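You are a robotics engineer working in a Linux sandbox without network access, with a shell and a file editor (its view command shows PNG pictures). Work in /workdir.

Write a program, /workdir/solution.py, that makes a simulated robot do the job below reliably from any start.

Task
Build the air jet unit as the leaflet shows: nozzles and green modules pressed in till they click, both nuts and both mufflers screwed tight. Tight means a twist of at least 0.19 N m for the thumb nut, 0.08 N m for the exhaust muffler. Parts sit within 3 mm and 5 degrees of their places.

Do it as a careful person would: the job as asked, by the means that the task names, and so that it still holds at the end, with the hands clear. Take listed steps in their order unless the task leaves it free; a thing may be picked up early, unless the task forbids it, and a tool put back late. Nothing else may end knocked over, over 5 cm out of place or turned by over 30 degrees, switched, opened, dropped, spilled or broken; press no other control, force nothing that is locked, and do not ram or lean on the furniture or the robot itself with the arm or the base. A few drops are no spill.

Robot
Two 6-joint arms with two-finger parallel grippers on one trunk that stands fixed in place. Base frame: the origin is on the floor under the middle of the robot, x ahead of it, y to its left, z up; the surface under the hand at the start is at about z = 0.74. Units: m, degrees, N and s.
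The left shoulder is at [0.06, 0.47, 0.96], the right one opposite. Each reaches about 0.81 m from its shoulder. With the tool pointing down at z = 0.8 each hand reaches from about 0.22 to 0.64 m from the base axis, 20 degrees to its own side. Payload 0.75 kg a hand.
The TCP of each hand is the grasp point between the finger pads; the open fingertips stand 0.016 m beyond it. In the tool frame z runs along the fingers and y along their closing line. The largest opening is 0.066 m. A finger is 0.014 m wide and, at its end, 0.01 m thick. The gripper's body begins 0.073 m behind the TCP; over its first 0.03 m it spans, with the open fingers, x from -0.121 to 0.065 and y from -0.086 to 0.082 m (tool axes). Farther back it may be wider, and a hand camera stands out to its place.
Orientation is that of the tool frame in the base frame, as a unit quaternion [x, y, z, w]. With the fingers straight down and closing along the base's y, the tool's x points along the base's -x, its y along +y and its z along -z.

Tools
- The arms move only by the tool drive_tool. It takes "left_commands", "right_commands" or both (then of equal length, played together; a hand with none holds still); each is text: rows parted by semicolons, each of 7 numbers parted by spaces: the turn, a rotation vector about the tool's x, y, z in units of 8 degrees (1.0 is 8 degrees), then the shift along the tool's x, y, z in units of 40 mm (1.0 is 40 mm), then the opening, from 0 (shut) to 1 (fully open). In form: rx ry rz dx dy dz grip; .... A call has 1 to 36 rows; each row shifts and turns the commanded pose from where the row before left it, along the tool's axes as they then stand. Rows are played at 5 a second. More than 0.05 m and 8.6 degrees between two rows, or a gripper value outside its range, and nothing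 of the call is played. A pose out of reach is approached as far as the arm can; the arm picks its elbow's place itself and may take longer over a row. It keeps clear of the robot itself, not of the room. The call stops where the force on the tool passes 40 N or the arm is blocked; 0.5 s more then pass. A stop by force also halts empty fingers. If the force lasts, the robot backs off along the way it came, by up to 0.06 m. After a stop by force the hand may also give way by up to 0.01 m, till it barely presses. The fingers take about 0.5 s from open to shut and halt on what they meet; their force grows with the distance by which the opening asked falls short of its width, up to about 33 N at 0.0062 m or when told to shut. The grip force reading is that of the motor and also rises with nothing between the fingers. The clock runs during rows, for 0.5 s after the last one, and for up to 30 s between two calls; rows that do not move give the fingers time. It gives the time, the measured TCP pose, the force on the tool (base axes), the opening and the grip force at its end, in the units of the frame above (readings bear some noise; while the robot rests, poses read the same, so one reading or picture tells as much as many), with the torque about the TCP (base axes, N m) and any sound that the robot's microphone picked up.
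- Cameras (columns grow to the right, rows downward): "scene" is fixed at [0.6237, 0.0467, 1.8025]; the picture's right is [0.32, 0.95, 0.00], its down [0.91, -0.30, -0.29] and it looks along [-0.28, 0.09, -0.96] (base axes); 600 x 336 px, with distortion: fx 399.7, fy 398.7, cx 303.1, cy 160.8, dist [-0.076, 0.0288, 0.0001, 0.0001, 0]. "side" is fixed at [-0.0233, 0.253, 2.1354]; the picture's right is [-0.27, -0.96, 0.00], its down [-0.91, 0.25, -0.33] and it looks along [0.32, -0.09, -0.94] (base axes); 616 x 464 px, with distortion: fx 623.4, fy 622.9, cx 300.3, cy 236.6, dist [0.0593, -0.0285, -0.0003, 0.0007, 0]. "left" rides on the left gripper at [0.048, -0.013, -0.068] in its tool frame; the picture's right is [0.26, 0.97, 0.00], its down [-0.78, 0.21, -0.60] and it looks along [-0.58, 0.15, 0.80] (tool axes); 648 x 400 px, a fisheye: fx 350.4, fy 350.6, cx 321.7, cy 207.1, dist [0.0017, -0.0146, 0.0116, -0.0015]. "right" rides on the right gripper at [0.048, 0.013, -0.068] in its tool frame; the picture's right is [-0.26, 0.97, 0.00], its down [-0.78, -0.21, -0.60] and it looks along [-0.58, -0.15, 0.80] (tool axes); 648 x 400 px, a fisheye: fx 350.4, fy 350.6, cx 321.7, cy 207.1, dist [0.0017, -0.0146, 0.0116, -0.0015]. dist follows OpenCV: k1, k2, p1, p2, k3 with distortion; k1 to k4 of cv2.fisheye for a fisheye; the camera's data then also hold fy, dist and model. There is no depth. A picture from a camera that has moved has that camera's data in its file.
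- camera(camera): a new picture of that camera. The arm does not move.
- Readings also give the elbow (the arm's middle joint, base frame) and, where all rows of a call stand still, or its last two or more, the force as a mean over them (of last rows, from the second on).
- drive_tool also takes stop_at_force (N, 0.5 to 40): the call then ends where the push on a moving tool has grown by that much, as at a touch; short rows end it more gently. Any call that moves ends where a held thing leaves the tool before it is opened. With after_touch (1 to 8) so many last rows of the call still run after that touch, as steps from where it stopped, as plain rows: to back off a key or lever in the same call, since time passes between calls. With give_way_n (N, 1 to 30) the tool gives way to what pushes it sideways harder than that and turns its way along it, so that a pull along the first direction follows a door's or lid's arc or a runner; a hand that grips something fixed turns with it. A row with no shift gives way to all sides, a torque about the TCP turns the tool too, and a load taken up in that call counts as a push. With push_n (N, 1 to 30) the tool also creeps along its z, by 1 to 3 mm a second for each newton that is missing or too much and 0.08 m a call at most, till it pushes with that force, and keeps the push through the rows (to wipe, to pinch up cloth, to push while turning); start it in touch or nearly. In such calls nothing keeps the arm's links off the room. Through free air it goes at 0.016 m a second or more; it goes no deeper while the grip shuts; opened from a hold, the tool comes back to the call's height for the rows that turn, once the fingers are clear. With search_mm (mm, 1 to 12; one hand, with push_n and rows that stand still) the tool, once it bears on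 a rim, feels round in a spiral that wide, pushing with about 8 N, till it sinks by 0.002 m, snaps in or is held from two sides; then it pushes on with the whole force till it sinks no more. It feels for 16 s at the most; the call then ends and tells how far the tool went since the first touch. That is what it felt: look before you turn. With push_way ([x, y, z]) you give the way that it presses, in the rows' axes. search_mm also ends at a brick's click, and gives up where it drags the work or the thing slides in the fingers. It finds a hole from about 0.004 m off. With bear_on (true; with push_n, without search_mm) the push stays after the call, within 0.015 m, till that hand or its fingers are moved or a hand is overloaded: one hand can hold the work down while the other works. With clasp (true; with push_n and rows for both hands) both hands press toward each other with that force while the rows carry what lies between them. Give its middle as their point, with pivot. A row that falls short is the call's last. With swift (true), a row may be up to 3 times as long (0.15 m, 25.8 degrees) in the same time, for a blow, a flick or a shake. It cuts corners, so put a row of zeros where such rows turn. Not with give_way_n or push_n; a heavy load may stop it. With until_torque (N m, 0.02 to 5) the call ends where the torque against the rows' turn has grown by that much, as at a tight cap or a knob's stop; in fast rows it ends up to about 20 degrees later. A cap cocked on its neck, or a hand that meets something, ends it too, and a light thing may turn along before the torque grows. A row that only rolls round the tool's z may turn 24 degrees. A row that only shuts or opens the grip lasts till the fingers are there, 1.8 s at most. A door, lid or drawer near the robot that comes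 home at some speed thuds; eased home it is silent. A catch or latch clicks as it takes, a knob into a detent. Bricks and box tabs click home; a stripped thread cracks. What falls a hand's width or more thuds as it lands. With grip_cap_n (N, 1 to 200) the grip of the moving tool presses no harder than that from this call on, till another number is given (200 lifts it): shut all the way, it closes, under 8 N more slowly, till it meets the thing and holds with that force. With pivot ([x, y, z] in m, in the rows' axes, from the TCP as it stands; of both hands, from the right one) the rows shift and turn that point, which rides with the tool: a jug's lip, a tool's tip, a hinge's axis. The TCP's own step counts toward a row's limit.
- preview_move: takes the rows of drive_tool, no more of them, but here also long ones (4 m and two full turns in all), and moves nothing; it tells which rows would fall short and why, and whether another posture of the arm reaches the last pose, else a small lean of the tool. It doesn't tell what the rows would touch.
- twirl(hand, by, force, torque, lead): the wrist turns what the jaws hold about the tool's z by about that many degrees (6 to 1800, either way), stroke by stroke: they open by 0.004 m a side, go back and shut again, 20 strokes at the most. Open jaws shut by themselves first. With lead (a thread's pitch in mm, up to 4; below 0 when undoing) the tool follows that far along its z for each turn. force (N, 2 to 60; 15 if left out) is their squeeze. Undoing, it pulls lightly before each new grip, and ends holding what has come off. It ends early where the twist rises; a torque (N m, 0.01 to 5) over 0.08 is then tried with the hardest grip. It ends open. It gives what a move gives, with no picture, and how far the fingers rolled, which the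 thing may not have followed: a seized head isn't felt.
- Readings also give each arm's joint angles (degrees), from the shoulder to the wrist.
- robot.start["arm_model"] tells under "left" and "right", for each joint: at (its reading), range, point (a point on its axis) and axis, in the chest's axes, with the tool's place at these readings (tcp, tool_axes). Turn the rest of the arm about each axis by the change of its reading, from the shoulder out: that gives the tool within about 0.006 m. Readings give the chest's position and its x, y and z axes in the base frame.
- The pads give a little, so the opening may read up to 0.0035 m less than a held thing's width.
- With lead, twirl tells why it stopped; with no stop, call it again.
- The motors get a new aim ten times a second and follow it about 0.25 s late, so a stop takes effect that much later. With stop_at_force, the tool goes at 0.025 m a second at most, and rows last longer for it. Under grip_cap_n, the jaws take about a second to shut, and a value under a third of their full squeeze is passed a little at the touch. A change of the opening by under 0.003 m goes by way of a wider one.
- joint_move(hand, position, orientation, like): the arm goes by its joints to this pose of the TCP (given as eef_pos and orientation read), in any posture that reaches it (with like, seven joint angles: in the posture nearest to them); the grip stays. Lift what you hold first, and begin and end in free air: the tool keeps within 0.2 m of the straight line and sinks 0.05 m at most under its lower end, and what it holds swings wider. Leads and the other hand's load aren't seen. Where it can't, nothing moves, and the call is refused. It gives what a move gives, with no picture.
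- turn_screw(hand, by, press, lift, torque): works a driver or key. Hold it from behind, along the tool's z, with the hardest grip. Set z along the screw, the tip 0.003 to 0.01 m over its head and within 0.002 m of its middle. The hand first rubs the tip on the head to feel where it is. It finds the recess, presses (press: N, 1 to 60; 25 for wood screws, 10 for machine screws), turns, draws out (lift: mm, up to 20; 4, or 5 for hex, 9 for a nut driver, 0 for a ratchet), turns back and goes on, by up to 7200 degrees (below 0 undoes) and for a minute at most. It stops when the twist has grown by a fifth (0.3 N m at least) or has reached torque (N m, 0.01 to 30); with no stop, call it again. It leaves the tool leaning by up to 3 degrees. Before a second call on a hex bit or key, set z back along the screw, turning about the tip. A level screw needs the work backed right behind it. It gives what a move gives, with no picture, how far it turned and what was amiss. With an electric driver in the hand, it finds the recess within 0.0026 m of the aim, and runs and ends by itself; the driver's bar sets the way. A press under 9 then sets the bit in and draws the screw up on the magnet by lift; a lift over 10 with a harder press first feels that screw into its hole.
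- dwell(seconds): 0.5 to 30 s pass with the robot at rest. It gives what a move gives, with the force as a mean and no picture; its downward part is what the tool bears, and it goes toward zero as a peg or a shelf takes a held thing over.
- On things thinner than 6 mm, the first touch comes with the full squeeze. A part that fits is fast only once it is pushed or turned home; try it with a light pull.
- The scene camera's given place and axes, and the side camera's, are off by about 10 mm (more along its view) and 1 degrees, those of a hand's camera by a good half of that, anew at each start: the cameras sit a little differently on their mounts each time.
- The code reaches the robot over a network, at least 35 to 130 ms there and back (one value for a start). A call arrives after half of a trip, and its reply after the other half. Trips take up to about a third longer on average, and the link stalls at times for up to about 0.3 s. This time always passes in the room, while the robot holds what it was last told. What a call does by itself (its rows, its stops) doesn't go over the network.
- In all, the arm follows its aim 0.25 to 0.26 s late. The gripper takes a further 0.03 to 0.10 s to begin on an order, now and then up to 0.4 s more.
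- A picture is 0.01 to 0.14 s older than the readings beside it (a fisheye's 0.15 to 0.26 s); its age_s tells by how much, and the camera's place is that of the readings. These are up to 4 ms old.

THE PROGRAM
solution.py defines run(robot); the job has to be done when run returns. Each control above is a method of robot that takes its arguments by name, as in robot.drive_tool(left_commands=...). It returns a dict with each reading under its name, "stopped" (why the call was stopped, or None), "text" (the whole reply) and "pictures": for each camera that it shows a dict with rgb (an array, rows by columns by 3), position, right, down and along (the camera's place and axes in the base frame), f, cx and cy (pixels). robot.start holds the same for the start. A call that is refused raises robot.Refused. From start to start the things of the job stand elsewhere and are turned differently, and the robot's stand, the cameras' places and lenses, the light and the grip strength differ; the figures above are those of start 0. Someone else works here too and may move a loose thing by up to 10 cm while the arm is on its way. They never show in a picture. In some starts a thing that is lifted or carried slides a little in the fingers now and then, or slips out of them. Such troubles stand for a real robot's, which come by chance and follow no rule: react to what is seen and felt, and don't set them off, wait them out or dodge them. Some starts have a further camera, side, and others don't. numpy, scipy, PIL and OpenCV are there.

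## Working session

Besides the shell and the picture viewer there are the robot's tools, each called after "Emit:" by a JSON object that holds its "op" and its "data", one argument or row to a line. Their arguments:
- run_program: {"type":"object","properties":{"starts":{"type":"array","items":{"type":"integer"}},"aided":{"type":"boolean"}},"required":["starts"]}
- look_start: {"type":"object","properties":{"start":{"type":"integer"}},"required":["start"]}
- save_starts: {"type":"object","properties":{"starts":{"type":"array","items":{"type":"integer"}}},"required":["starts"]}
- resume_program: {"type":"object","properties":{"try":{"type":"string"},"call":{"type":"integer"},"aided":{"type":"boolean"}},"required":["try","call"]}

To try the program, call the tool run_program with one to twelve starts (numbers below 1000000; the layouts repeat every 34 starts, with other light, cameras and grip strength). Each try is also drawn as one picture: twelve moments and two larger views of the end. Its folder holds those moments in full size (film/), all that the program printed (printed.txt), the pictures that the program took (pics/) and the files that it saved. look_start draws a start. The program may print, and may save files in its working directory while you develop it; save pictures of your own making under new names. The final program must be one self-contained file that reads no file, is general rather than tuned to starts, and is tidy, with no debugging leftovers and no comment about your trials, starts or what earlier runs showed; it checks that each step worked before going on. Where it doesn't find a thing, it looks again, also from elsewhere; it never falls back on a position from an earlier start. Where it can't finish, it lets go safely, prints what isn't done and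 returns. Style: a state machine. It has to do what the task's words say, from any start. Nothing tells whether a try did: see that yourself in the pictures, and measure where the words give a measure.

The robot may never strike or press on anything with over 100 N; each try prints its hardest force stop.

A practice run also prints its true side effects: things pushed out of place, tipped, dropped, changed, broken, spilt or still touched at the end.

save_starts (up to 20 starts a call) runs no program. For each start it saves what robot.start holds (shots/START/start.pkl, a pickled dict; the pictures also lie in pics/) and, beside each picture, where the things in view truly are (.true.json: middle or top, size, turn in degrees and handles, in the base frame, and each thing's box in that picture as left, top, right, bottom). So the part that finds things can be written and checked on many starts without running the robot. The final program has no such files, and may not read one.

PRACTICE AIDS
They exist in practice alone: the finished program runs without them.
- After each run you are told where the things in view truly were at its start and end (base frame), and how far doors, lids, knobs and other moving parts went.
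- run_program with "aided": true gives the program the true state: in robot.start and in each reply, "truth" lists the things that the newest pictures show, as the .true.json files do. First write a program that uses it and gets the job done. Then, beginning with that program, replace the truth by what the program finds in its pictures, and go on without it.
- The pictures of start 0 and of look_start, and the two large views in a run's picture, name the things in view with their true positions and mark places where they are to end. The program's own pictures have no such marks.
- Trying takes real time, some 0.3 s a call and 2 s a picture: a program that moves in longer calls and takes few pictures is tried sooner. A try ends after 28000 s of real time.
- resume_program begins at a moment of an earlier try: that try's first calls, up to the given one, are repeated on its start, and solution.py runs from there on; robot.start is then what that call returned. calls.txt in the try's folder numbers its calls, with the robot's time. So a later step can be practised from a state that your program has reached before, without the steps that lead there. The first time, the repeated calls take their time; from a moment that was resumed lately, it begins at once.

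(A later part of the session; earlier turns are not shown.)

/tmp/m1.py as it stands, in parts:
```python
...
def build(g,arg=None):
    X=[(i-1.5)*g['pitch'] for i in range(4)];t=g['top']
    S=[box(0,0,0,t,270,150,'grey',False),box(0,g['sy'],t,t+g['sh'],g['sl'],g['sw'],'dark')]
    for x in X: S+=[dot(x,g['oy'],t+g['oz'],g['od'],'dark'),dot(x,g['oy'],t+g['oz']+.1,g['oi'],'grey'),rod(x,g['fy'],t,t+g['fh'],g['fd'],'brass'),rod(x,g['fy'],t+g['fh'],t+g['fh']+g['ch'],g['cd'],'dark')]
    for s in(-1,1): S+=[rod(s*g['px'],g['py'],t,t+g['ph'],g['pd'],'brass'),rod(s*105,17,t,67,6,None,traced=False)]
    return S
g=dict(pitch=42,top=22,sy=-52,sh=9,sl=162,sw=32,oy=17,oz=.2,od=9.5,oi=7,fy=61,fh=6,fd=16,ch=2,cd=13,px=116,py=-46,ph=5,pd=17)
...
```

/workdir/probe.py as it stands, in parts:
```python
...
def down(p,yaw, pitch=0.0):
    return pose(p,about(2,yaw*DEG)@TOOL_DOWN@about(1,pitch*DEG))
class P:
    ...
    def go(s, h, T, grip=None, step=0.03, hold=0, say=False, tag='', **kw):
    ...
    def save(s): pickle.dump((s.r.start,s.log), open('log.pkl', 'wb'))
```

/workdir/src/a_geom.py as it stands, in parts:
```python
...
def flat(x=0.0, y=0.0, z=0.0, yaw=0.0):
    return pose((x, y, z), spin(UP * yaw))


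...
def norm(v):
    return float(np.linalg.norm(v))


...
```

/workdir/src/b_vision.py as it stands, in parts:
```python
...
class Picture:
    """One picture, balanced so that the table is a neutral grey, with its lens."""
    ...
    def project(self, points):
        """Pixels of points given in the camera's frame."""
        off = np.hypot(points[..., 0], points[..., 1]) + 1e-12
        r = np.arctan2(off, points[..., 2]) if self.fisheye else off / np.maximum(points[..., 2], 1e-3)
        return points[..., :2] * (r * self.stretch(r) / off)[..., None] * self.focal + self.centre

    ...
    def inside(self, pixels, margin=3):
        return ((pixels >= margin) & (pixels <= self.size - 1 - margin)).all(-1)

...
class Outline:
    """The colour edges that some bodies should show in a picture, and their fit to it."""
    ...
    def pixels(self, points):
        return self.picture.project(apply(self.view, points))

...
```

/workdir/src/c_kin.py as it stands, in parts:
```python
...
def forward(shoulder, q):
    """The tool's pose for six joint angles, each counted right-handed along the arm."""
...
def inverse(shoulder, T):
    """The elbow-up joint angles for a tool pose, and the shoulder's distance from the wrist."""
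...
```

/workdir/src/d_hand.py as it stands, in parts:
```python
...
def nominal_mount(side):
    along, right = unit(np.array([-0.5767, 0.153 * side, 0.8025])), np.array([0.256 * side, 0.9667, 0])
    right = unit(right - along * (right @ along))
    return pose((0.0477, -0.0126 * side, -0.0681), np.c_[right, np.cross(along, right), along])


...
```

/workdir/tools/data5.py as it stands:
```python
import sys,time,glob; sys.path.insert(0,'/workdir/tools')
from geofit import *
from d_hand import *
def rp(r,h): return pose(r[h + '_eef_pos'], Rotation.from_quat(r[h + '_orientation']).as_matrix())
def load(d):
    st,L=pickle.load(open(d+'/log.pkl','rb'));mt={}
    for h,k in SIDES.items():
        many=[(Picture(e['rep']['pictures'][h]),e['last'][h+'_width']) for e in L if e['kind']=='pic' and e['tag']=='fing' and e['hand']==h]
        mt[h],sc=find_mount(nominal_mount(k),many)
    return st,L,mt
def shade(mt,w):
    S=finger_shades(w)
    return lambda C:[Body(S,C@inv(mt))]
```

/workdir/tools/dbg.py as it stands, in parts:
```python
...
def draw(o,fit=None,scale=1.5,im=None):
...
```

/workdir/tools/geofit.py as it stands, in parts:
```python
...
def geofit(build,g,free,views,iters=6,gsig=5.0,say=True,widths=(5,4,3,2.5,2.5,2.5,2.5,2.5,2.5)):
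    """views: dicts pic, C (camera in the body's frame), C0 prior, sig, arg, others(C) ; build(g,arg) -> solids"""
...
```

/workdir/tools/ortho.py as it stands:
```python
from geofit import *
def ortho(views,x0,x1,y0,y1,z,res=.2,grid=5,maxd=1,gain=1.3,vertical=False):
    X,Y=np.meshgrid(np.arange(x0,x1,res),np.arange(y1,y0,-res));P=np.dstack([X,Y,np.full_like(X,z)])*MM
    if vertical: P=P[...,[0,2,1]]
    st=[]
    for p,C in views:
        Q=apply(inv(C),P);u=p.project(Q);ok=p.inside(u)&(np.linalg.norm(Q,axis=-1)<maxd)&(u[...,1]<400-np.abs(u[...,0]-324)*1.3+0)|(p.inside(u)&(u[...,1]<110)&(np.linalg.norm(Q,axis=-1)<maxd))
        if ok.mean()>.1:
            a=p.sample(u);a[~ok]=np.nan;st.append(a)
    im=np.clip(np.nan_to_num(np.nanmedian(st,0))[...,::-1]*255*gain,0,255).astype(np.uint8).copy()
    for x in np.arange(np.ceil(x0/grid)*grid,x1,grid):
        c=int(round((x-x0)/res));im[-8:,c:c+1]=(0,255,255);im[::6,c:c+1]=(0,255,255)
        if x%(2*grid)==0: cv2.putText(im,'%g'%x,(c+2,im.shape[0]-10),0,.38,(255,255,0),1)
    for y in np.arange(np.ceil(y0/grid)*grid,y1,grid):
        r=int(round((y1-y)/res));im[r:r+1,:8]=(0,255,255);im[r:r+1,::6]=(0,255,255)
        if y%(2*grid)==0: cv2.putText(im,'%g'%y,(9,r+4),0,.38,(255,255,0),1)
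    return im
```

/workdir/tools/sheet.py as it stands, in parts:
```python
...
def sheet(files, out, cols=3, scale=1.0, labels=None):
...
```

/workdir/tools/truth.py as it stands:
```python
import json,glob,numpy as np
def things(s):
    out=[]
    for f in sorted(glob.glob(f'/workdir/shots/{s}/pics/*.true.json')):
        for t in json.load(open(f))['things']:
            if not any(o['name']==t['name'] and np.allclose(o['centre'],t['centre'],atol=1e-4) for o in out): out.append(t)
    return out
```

View /workdir/v/a.png

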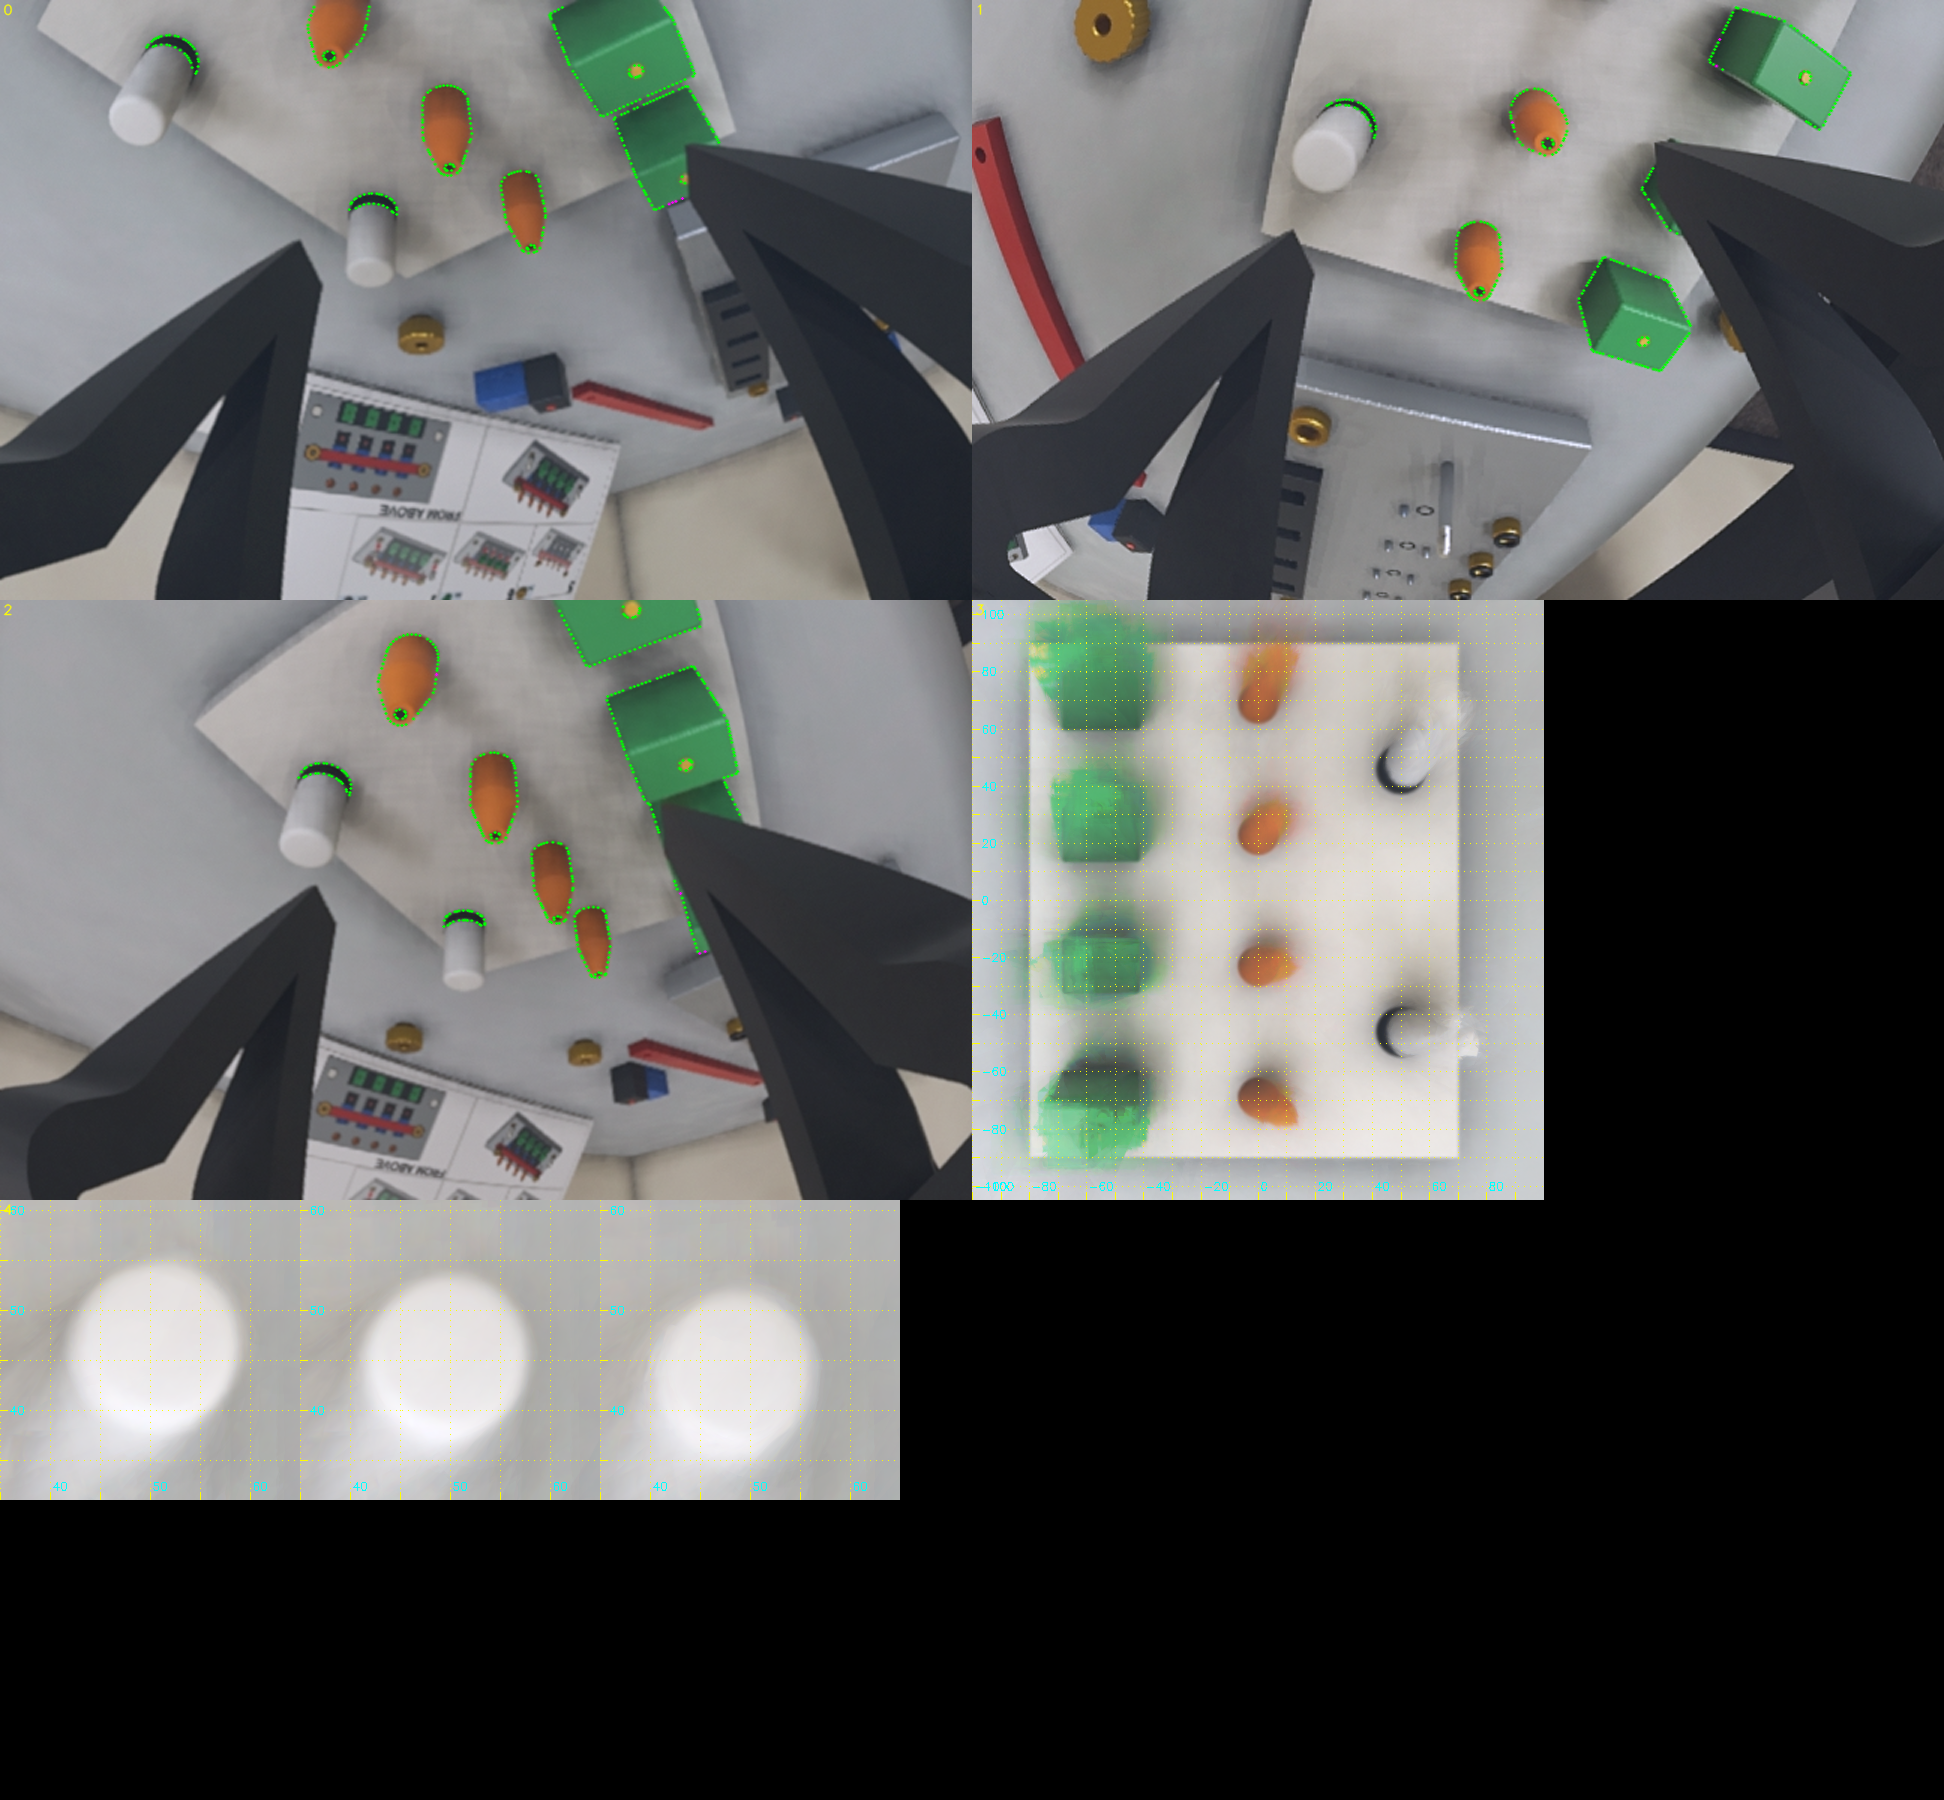

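```bash
cd /workdir
cat > /tmp/e1.py <<'E'
import sys; sys.path.insert(0,'tools');sys.path.insert(0,'/tmp')
from data5 import *
from m1 import build,g
g.update(sy=-53,sh=8.1,sl=163.8,sw=33.9,fy=62,fh=9.2,fd=14.5,ch=1.6,cd=13.7,py=-45,ph=7.3,pd=17.3,oy=18)
S=build(g);out={}
sh=np.array([.06,.47,.96])
for d in sorted(glob.glob('runs/005_*')):
    st,L,mt=load(d);m=[t for t in st['truth'] if t['name']=='valve manifold'][0];M=flat(*m['centre'][:2],.74,m['yaw']*DEG);rows=[];sd=shade(mt['left'],.066)
    for a,e in zip(L,L[1:]):
        if e['kind']=='pic' and e['tag'] in('man','fric'):
            p=Picture(e['rep']['pictures']['left']);C=inv(M)@rp(e['last'],'left')@mt['left']
            for it in range(3):
                o=Outline(p,C,[Body(S,np.eye(4))],sd(C));f=o.fit(np.eye(4),[.02,.02,.01,.05,.05,.1],reach=.02*(it==0),turn=.1);C=inv(f.move)@C
            rows.append(dict(tag=e['tag'],cmd=a['cmd'],read=rp(e['last'],'left'),true=M@C@inv(mt['left']),fit=f,rep=e['last'],ok=f.score>.8 and f.count>200))
    out[d]=rows
pickle.dump(out,open('/tmp/err.pkl','wb'))
E
python3 /tmp/e1.py; cat > /tmp/e2.py <<'E'
import sys; sys.path.insert(0,'tools')
from data5 import *
np.set_printoptions(linewidth=200,suppress=True,precision=2)
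out=pickle.load(open('/tmp/err.pkl','rb'));sh=np.array([.06,.47,.96])
for d,rows in out.items():
    Q={k:np.array([inverse(sh,r[k])[0] for r in rows])/DEG for k in('cmd','read','true')};ok=np.array([r['ok'] for r in rows]);fr=np.array([r['tag']=='fric' for r in rows])
    E=Q['true']-Q['read'];print(d,'mean',E[ok].mean(0),'sd man',E[ok&~fr].std(0),'sd fric',E[ok&fr].std(0))
    print('   |cmd-read| 80%',np.percentile(np.abs(Q['cmd']-Q['read']),80,0),'max',np.abs(Q['cmd']-Q['read']).max(0))
    if d.endswith('t7'):
        for i in list(range(4,12))+list(range(22,40)): print(rows[i]['tag'][0],int(ok[i]),'dread',Q['read'][i]-Q['read'][i-1],'cmd-read',Q['cmd'][i]-Q['read'][i],'true-read',E[i],(rows[i]['true']-rows[i]['read'])[:3,3]*1e3)
E
python3 /tmp/e2.py
```

```text
runs/005_start0 mean [-0.76 -0.73  1.23  0.16 -2.22  3.23] sd man [0.17 0.26 0.55 0.27 0.59 0.4 ] sd fric [0.2  0.21 0.31 0.17 0.26 0.16]
   |cmd-read| 80% [0.39 0.81 0.59 0.34 0.37 0.64] max [0.54 1.11 0.9  0.99 0.58 1.21]
runs/005_start13 mean [-0.4  -1.    1.9  -1.   -4.44  0.49] sd man [0.23 0.27 0.45 0.42 0.31 0.47] sd fric [0.13 0.16 0.29 0.14 0.24 0.15]
   |cmd-read| 80% [0.41 1.02 0.61 0.33 0.31 0.49] max [0.67 1.34 0.92 0.66 0.64 0.76]
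runs/005_start7 mean [-0.1   0.1  -0.17  0.39  0.38  1.38] sd man [0.13 0.14 0.3  0.45 0.42 0.44] sd fric [0.22 0.2  0.42 0.32 0.42 0.31]
   |cmd-read| 80% [0.38 0.73 0.59 0.36 0.36 0.51] max [0.51 1.01 0.95 0.75 0.59 1.01]
m 1 dread [  8.51   4.89  -8.6   -5.75  20.16 113.65] cmd-read [ 0.21  0.23 -0.17 -0.04 -0.42  0.38] true-read [-0.24  0.17 -0.34  0.28  0.78  1.21] [-1.49  0.02  0.17]
m 1 dread [  4.49 -14.94  17.9   -0.14  -2.64 -66.52] cmd-read [ 0.27 -0.93  0.75  0.1  -0.5  -0.55] true-read [-0.02  0.14 -0.22  0.1   0.38  1.68] [0.04 0.21 0.03]
m 1 dread [  2.86 -21.2   28.53   2.41 -22.69 -37.73] cmd-read [ 0.34 -0.28  0.23  0.18  0.14 -0.4 ] true-read [-0.18  0.21 -0.32  0.31  0.51  1.44] [-0.01 -0.35  0.02]
m 1 dread [ -1.87  33.36 -50.44  -2.48  31.82   0.37] cmd-read [-0.45  0.6  -0.95  0.17  0.3  -0.03] true-read [ 0.09  0.49 -0.84  0.04  1.14  1.74] [0.64 0.61 0.01]
m 1 dread [  -5.41   -1.73    2.07   -0.08    0.33 -105.5 ] cmd-read [-0.43 -1.01  0.46  0.24 -0.19 -0.79] true-read [-0.27  0.21 -0.39  0.94  0.74  0.87] [0.18 1.05 0.19]
m 1 dread [ -0.78  -8.54  24.18   2.32 -35.63 106.99] cmd-read [-0.38 -0.87  0.46  0.24 -0.22 -0.09] true-read [ 0.01  0.05 -0.29 -0.15  0.63  1.78] [-0.23  0.1   0.4 ]
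m 1 dread [ -3.1    3.78  -9.12  -1.78  24.5  -26.54] cmd-read [-0.36  0.49 -0.4  -0.29  0.01 -0.42] true-read [-0.21  0.02 -0.01  0.68  0.12  1.07] [ 0.1   0.54 -0.09]
m 0 dread [ -4.09   7.07 -19.11  -0.03  12.23  99.08] cmd-read [-0.25  0.28 -0.26 -0.26 -0.12  0.29] true-read [ 0.38  0.23 -0.57 -0.6   1.27  1.82] [0.07 1.94 0.94]
f 1 dread [-14.14  11.31  -9.17  -1.79   6.86  -8.38] cmd-read [ 0.37 -0.73  0.35  0.16 -0.08 -0.41] true-read [-0.12  0.27 -0.97 -0.33  1.28  2.15] [-0.31 -2.17  2.12]
f 1 dread [ 0.97 -0.03 -0.41 -1.16  1.73  2.12] cmd-read [ 0.33  0.32 -0.69  0.04  0.38  0.22] true-read [-0.14  0.05 -0.15  0.5   0.39  1.4 ] [-0.03  0.66  0.29]
f 1 dread [ 0.02  0.02  0.01 -0.5  -0.86  0.78] cmd-read [ 0.06  0.33  0.34  0.13 -0.59  0.09] true-read [-0.21  0.07 -0.22  0.63  0.67  1.08] [-0.54  0.95  0.46]
f 1 dread [-0.05 -0.02 -1.2   0.27  3.57  0.61] cmd-read [-0.13  0.33 -0.54  0.06  0.01 -0.02] true-read [-0.03  0.08 -0.2   0.32  0.41  1.52] [0.3  0.7  0.37]
f 1 dread [ 0.5  -0.16  0.45 -0.57 -1.84  0.01] cmd-read [ 0.35 -0.84  0.54 -0.03 -0.41 -0.27] true-read [-0.46  0.23 -0.53  0.7   1.02  1.31] [-1.27 -0.51  0.7 ]
f 1 dread [-0.01  0.01  0.01  0.07 -0.94 -0.28] cmd-read [-0.43  0.    0.15  0.39  0.07 -0.56] true-read [-0.17  0.04 -0.12  0.56  0.32  1.29] [-0.08  0.55  0.21]
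f 1 dread [-0.58 -1.22  2.22 -1.26 -0.7   1.21] cmd-read [-0.36 -0.99  0.79 -0.15 -0.39  0.25] true-read [ 0.09  0.52 -0.65  0.76  0.57  1.01] [ 2.76  1.17 -0.99]
f 1 dread [ 0.14  0.88  0.05  0.49 -1.34 -0.13] cmd-read [ 0.31  0.53 -0.11  0.37 -0.03 -0.43] true-read [-0.08  0.05 -0.12  0.38  0.31  1.54] [0.02 0.66 0.11]
f 1 dread [ 0.03  0.2  -0.17  1.12  0.29 -1.34] cmd-read [-0.29  0.34 -0.4   0.32 -0.09 -0.54] true-read [ 0.02  0.07 -0.15 -0.19  0.44  1.88] [-0.8   0.18  0.12]
f 1 dread [ 0.01 -1.07  3.38  0.21 -2.75 -0.71] cmd-read [-0.27 -0.72  0.46  0.26 -0.11 -0.5 ] true-read [-0.12  0.08 -0.19  0.43  0.41  1.4 ] [0.06 0.44 0.25]
f 1 dread [-0.83  0.13 -1.97 -0.07  1.94 -1.23] cmd-read [-0.48  0.51 -0.55  0.29  0.04 -0.86] true-read [ 0.33 -0.08  0.49  0.41 -0.1   1.71] [ 0.44  4.37 -1.48]
f 1 dread [ 0.04  1.09 -1.81 -0.46  1.45  0.77] cmd-read [-0.35  0.48 -0.47  0.22  0.12  0.06] true-read [-0.11  0.05 -0.16  0.5   0.44  1.4 ] [0.04 0.84 0.34]
f 1 dread [-1.1   0.4  -5.41 -1.34  5.45 -0.07] cmd-read [-0.24  0.48 -0.48 -0.11  0.02  0.07] true-read [ 0.27 -0.09  1.47  1.13 -1.27  1.23] [ 0.57  7.09 -5.91]
f 1 dread [-0.03 -0.04  0.12  1.92 -1.59 -0.45] cmd-read [-0.24 -0.08  0.42  0.24 -0.13 -0.25] true-read [-0.11  0.05 -0.15  0.28  0.34  1.5 ] [-0.25  0.24  0.28]
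f 1 dread [ 0.06  0.05  0.26 -0.4   0.16 -0.09] cmd-read [-0.51  0.12  0.58  0.33 -0.11 -0.76] true-read [-0.05  0.03 -0.25  0.5   0.34  1.48] [1.05 0.5  0.92]
f 1 dread [ 0.3  -0.02  3.01 -1.93 -2.55  0.96] cmd-read [ 0.3  -0.63  0.78  0.03 -0.52  0.14] true-read [-0.16  0.06 -0.08  0.55  0.28  1.24] [-0.15  0.68 -0.12]
f 1 dread [-1.72 -0.29  0.09  1.93  0.33 -1.79] cmd-read [-0.33 -0.83  0.42  0.27  0.12 -0.29] true-read [ 0.76  0.08 -0.04  0.11  0.12  1.75] [ 3.98  4.21 -0.45]
f 1 dread [-0.   -0.09  0.25  0.06 -0.41 -0.84] cmd-read [-0.22 -0.42  0.27  0.06  0.05 -0.19] true-read [-0.09  0.03 -0.11  0.39  0.36  1.45] [-0.02  0.76  0.3 ]
runs/005_start9 mean [-0.44 -0.97  1.62 -0.83 -3.59 -2.78] sd man [0.18 0.18 0.43 0.31 0.5  0.34] sd fric [0.09 0.11 0.21 0.1  0.18 0.11]
   |cmd-read| 80% [0.3  0.83 0.6  0.55 0.34 0.59] max [0.48 1.11 0.78 1.27 0.8  0.67]
```

```bash
cd /workdir
cat > /tmp/v1.py <<'E'
import sys,warnings; sys.path.insert(0,'tools');warnings.simplefilter('ignore')
from data5 import *
from ortho import *
from truth import things
st,L,mt=load('runs/005_start0')
logs=[(r,list(r['pictures'])[0]) for r in pickle.load(open('runs/003_start0/log.pkl','rb'))]+[(e['rep'],e['hand']) for e in L if e['kind']=='pic' and e['tag']!='fric']
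sh={h:np.array([.06,.47*k,.96]) for h,k in SIDES.items()};dq={'left':np.array([-0.76,-0.73,1.23,0.16,-2.22,3.23])*DEG,'right':np.zeros(6)}
def valve(g,a=None):
    return [box(0,(g['y1']+g['yb'])/2,0,g['h'],g['w'],g['y1']-g['yb'],'blue'),box(0,(g['y0']+g['yb'])/2,g['z0'],g['H'],g['W'],g['yb']-g['y0'],'dark'),dot(0,g['ry'],33,g['rd'],'red')]
def nut(g,a=None): return [rod(0,0,0,g['z'],g['c'],'brass'),rod(0,0,g['z'],g['H'],g['D'],'brass'),dot(0,0,g['H'],g['b'],'dark')]
def bar(g,a=None): return [box(0,0,0,g['H'],g['L'],g['W'],'red'),dot(105,0,g['H'],g['b'],'dark'),dot(-105,0,g['H'],g['b'],'dark')]
ims=[]
for name,build,g,free in(('solenoid valve',valve,dict(y1=30,y0=-30,yb=-7,h=28,w=22,z0=1,H=32,W=24,ry=-18,rd=6),'yb h w z0 H W ry rd'),('thumb nut',nut,dict(z=4,c=14,H=16,D=26,b=6),'z c H b'),('clamp bar',bar,dict(H=10,L=236,W=18,b=7),'H L W b')):
    views=[];S=build(g)
    for r,h in logs:
        p=Picture(r['pictures'][h]);C0=forward(sh[h],inverse(sh[h],p.given@inv(nominal_mount(SIDES[h])))[0]+dq[h])@mt[h]
        for t in things(0):
            if t['name']!=name: continue
            M=flat(*t['centre'][:2],.74,t['yaw']*DEG);C=inv(M)@C0
            if norm(C[:3,3])>.2 or not p.inside(p.project(inv(C)[:3,3]),30): continue
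            v=dict(pic=p,C0=C,sig=[.02,.02,.005,.03,.03,.1],others=shade(mt[h],.066))
            for it in range(3):
                o=Outline(p,C,[Body(S,np.eye(4))],v['others'](C));f=o.fit(np.eye(4),v['sig'],reach=.02*(it==0),turn=.1);C=inv(f.move)@C
            v['C']=C
            if f.score>.35 and f.count>25: views.append(v)
    print(name,len(views));g=geofit(build,g,free.split(),views,iters=9);print(np.round([v['score'] for v in views],2))
    for v in sorted(views,key=lambda v:norm(v['C'][:3,3]))[:4]:
        im=draw(v['o'],scale=2.5);u=(v['o'].pixels(v['o'].points).mean(0)*2.5).astype(int);im=cv2.copyMakeBorder(im,240,240,240,240,0);ims.append(im[u[1]+60:u[1]+420,u[0]:u[0]+480])
sheet(ims,'v/a.png',4,1)
E
python3 /tmp/v1.py
```

```text
solenoid valve 8
0 [0.633 0.711]
8 [0.234 0.962]
yb=-5.82~0.08, h=23.06~0.19, w=23.87~0.10, z0=0.02~0.31, H=31.51~0.15, W=23.42~0.11, ry=-18.35~0.09, rd=6.18~0.09
[0.98 0.97 0.9  0.97 0.96 0.98 0.97 0.96]
thumb nut 1
0 [0.679 0.764]
8 [0.301 0.978]
z=3.55~2.93, c=14.00~5.00, H=13.61~2.89, b=6.98~0.29
[0.98]
clamp bar 1
0 [0.149 0.996]
8 [0.086 1.   ]
H=9.77~0.68, L=236.16~1.07, W=17.79~0.77, b=7.30~0.37
[1.]
```

View /workdir/v/a.png

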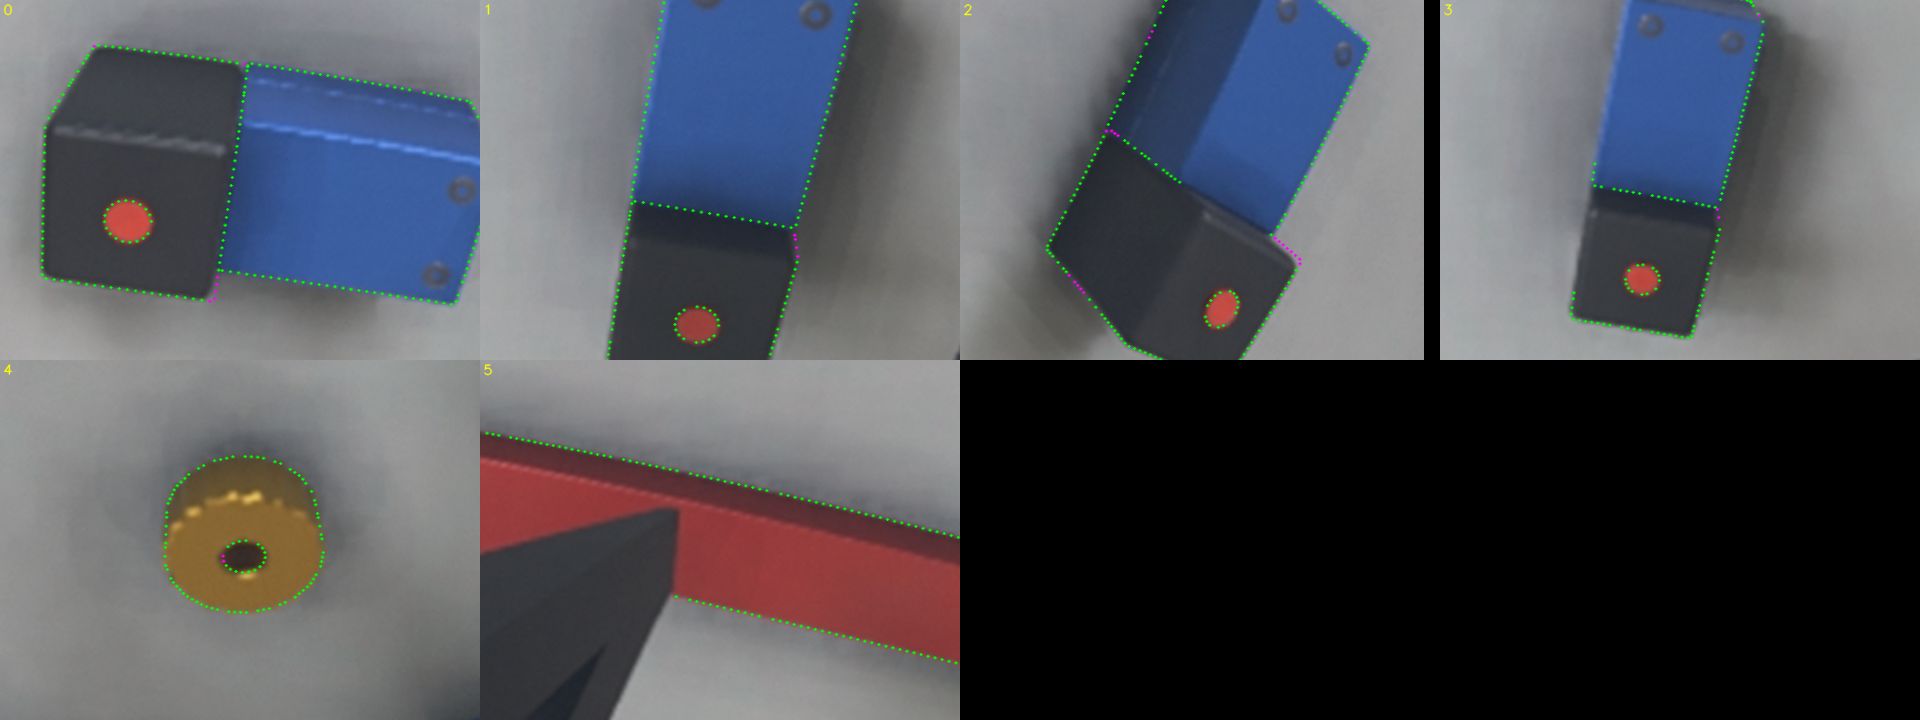

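```bash
cd /workdir
cat > solution.py <<'E'
import sys; sys.path.insert(0, '/workdir')
from probe import *
def run(robot):
    s = P(robot); rng = np.random.default_rng(0);sh=s.sh['left']
    for name,T in (('near',down([.36,.2,.84],-20)),('far',down([.5,.13,.84],-60))):
        s.go('left',T,hold=3);q0=inverse(sh,T)[0]
        for a in list(np.arange(1,19)*.1)+list(1.8-np.arange(1,37)*.1):
            s.go('left',forward(sh,q0+a*DEG),tag='stair'+name)
        for k in range(8): s.go('left',s.cmd['left'],tag='stair'+name)
        q=q0.copy()
        for k in range(30):
            q=q0+rng.uniform(-2.5,2.5,6)*DEG
            for j in range(3): s.go('left',forward(sh,q),tag='step'+name,step=.05)
    s.save()
E
```

```text
(no output)
```

Emit:
{"op": "run_program", "data": {
  "starts": [5]
}}

```text
start 5: the program ran to its end; ended at 260 s after 306 calls; force stops 0; side effects: none; picture: runs/006_start5/film.png
truly, at the start (base frame, m): valve manifold middle [0.367, 0.185, 0.773], turned -89.0 degrees; solenoid valve middle [0.59, 0.523, 0.756], turned -14.0 degrees; solenoid valve middle [0.374, 0.47, 0.756], turned -5.0 degrees; solenoid valve middle [0.553, 0.317, 0.756], turned 96.0 degrees; solenoid valve middle [0.586, 0.434, 0.756], turned 100.0 degrees; clamp bar middle [0.535, 0.107, 0.745], turned -77.0 degrees; driver module middle [0.347, -0.005, 0.764], turned -98.0 degrees; air nozzle middle [0.401, -0.013, 0.763], turned 172.0 degrees; driver module middle [0.341, -0.051, 0.764], turned -98.0 degrees; air nozzle middle [0.395, -0.058, 0.763], turned 172.0 degrees; driver module middle [0.334, -0.097, 0.764], turned -98.0 degrees; air nozzle middle [0.389, -0.104, 0.763], turned 172.0 degrees; driver module middle [0.328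, -0.142, 0.764], turned -98.0 degrees; air nozzle middle [0.383, -0.15, 0.763], turned 172.0 degrees; thumb nut middle [0.551, 0.385, 0.748], turned -78.0 degrees; exhaust muffler middle [0.448, -0.042, 0.765], turned 172.0 degrees
truly, at the end (base frame, m): valve manifold middle [0.367, 0.185, 0.773], turned -89.0 degrees; solenoid valve middle [0.59, 0.523, 0.756], turned -14.0 degrees; solenoid valve middle [0.374, 0.47, 0.756], turned -5.0 degrees; solenoid valve middle [0.553, 0.317, 0.756], turned 96.0 degrees; solenoid valve middle [0.586, 0.434, 0.756], turned 100.0 degrees; clamp bar middle [0.535, 0.107, 0.745], turned -77.0 degrees; driver module middle [0.347, -0.005, 0.764], turned -98.0 degrees; air nozzle middle [0.401, -0.013, 0.763], turned 172.0 degrees; driver module middle [0.341, -0.051, 0.764], turned -98.0 degrees; air nozzle middle [0.395, -0.058, 0.763], turned 172.0 degrees; driver module middle [0.334, -0.097, 0.764], turned -98.0 degrees; air nozzle middle [0.389, -0.104, 0.763], turned 172.0 degrees; driver module middle [0.328, -0.142, 0.764], turned -98.0 degrees; air nozzle middle [0.383, -0.15, 0.763], turned 172.0 degrees; thumb nut middle [0.551, 0.385, 0.748], turned -78.0 degrees; exhaust muffler middle [0.448, -0.042, 0.765], turned 172.0 degrees
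```

```bash
cd /workdir; cat > /tmp/e3.py <<'E'
import sys; sys.path.insert(0,'tools')
from data5 import *
st,L=pickle.load(open(sorted(glob.glob('runs/006*'))[0]+'/log.pkl','rb'));sh=np.array([.06,.47,.96])
im=np.full((1000,1800,3),255,np.uint8)
for r,tag in enumerate(('stairnear','stairfar','stepnear','stepfar')):
    E=[e for e in L if e['tag']==tag];c=np.array([inverse(sh,e['cmd'])[0] for e in E])/DEG;m=np.array([e['rep']['left_joint angles'] for e in E])[:,[0,1,3,4,5,6]];m=np.array([inverse(sh,rp(e['rep'],'left'))[0] for e in E])/DEG
    for j in range(6):
        x0,y0=j*300,r*250+125
        cv2.line(im,(x0,y0),(x0+295,y0),(200,200,200))
        if r<2:
            for a,col in((c,(255,0,0)),(m,(0,0,255))): cv2.polylines(im,[np.int32(np.c_[x0+np.arange(len(a))*4.6,y0-(a[:,j]-c[0,j])*55])],False,col,1,cv2.LINE_AA)
        else:
            for v in(-1,-.5,.5,1): cv2.line(im,(x0,int(y0+v*100)),(x0+295,int(y0+v*100)),(230,230,230))
            for k in range(3,len(c),3):
                for i,col in enumerate(((0,180,0),(255,0,0),(0,0,255))): cv2.circle(im,(int(x0+150+(c[k,j]-m[k-1,j])*32),int(y0-(c[k,j]-m[k+i,j])*100)),3-(i<2),col,-1)
cv2.imwrite('v/a.png',im)
E
python3 /tmp/e3.py
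```

```text
(no output)
```

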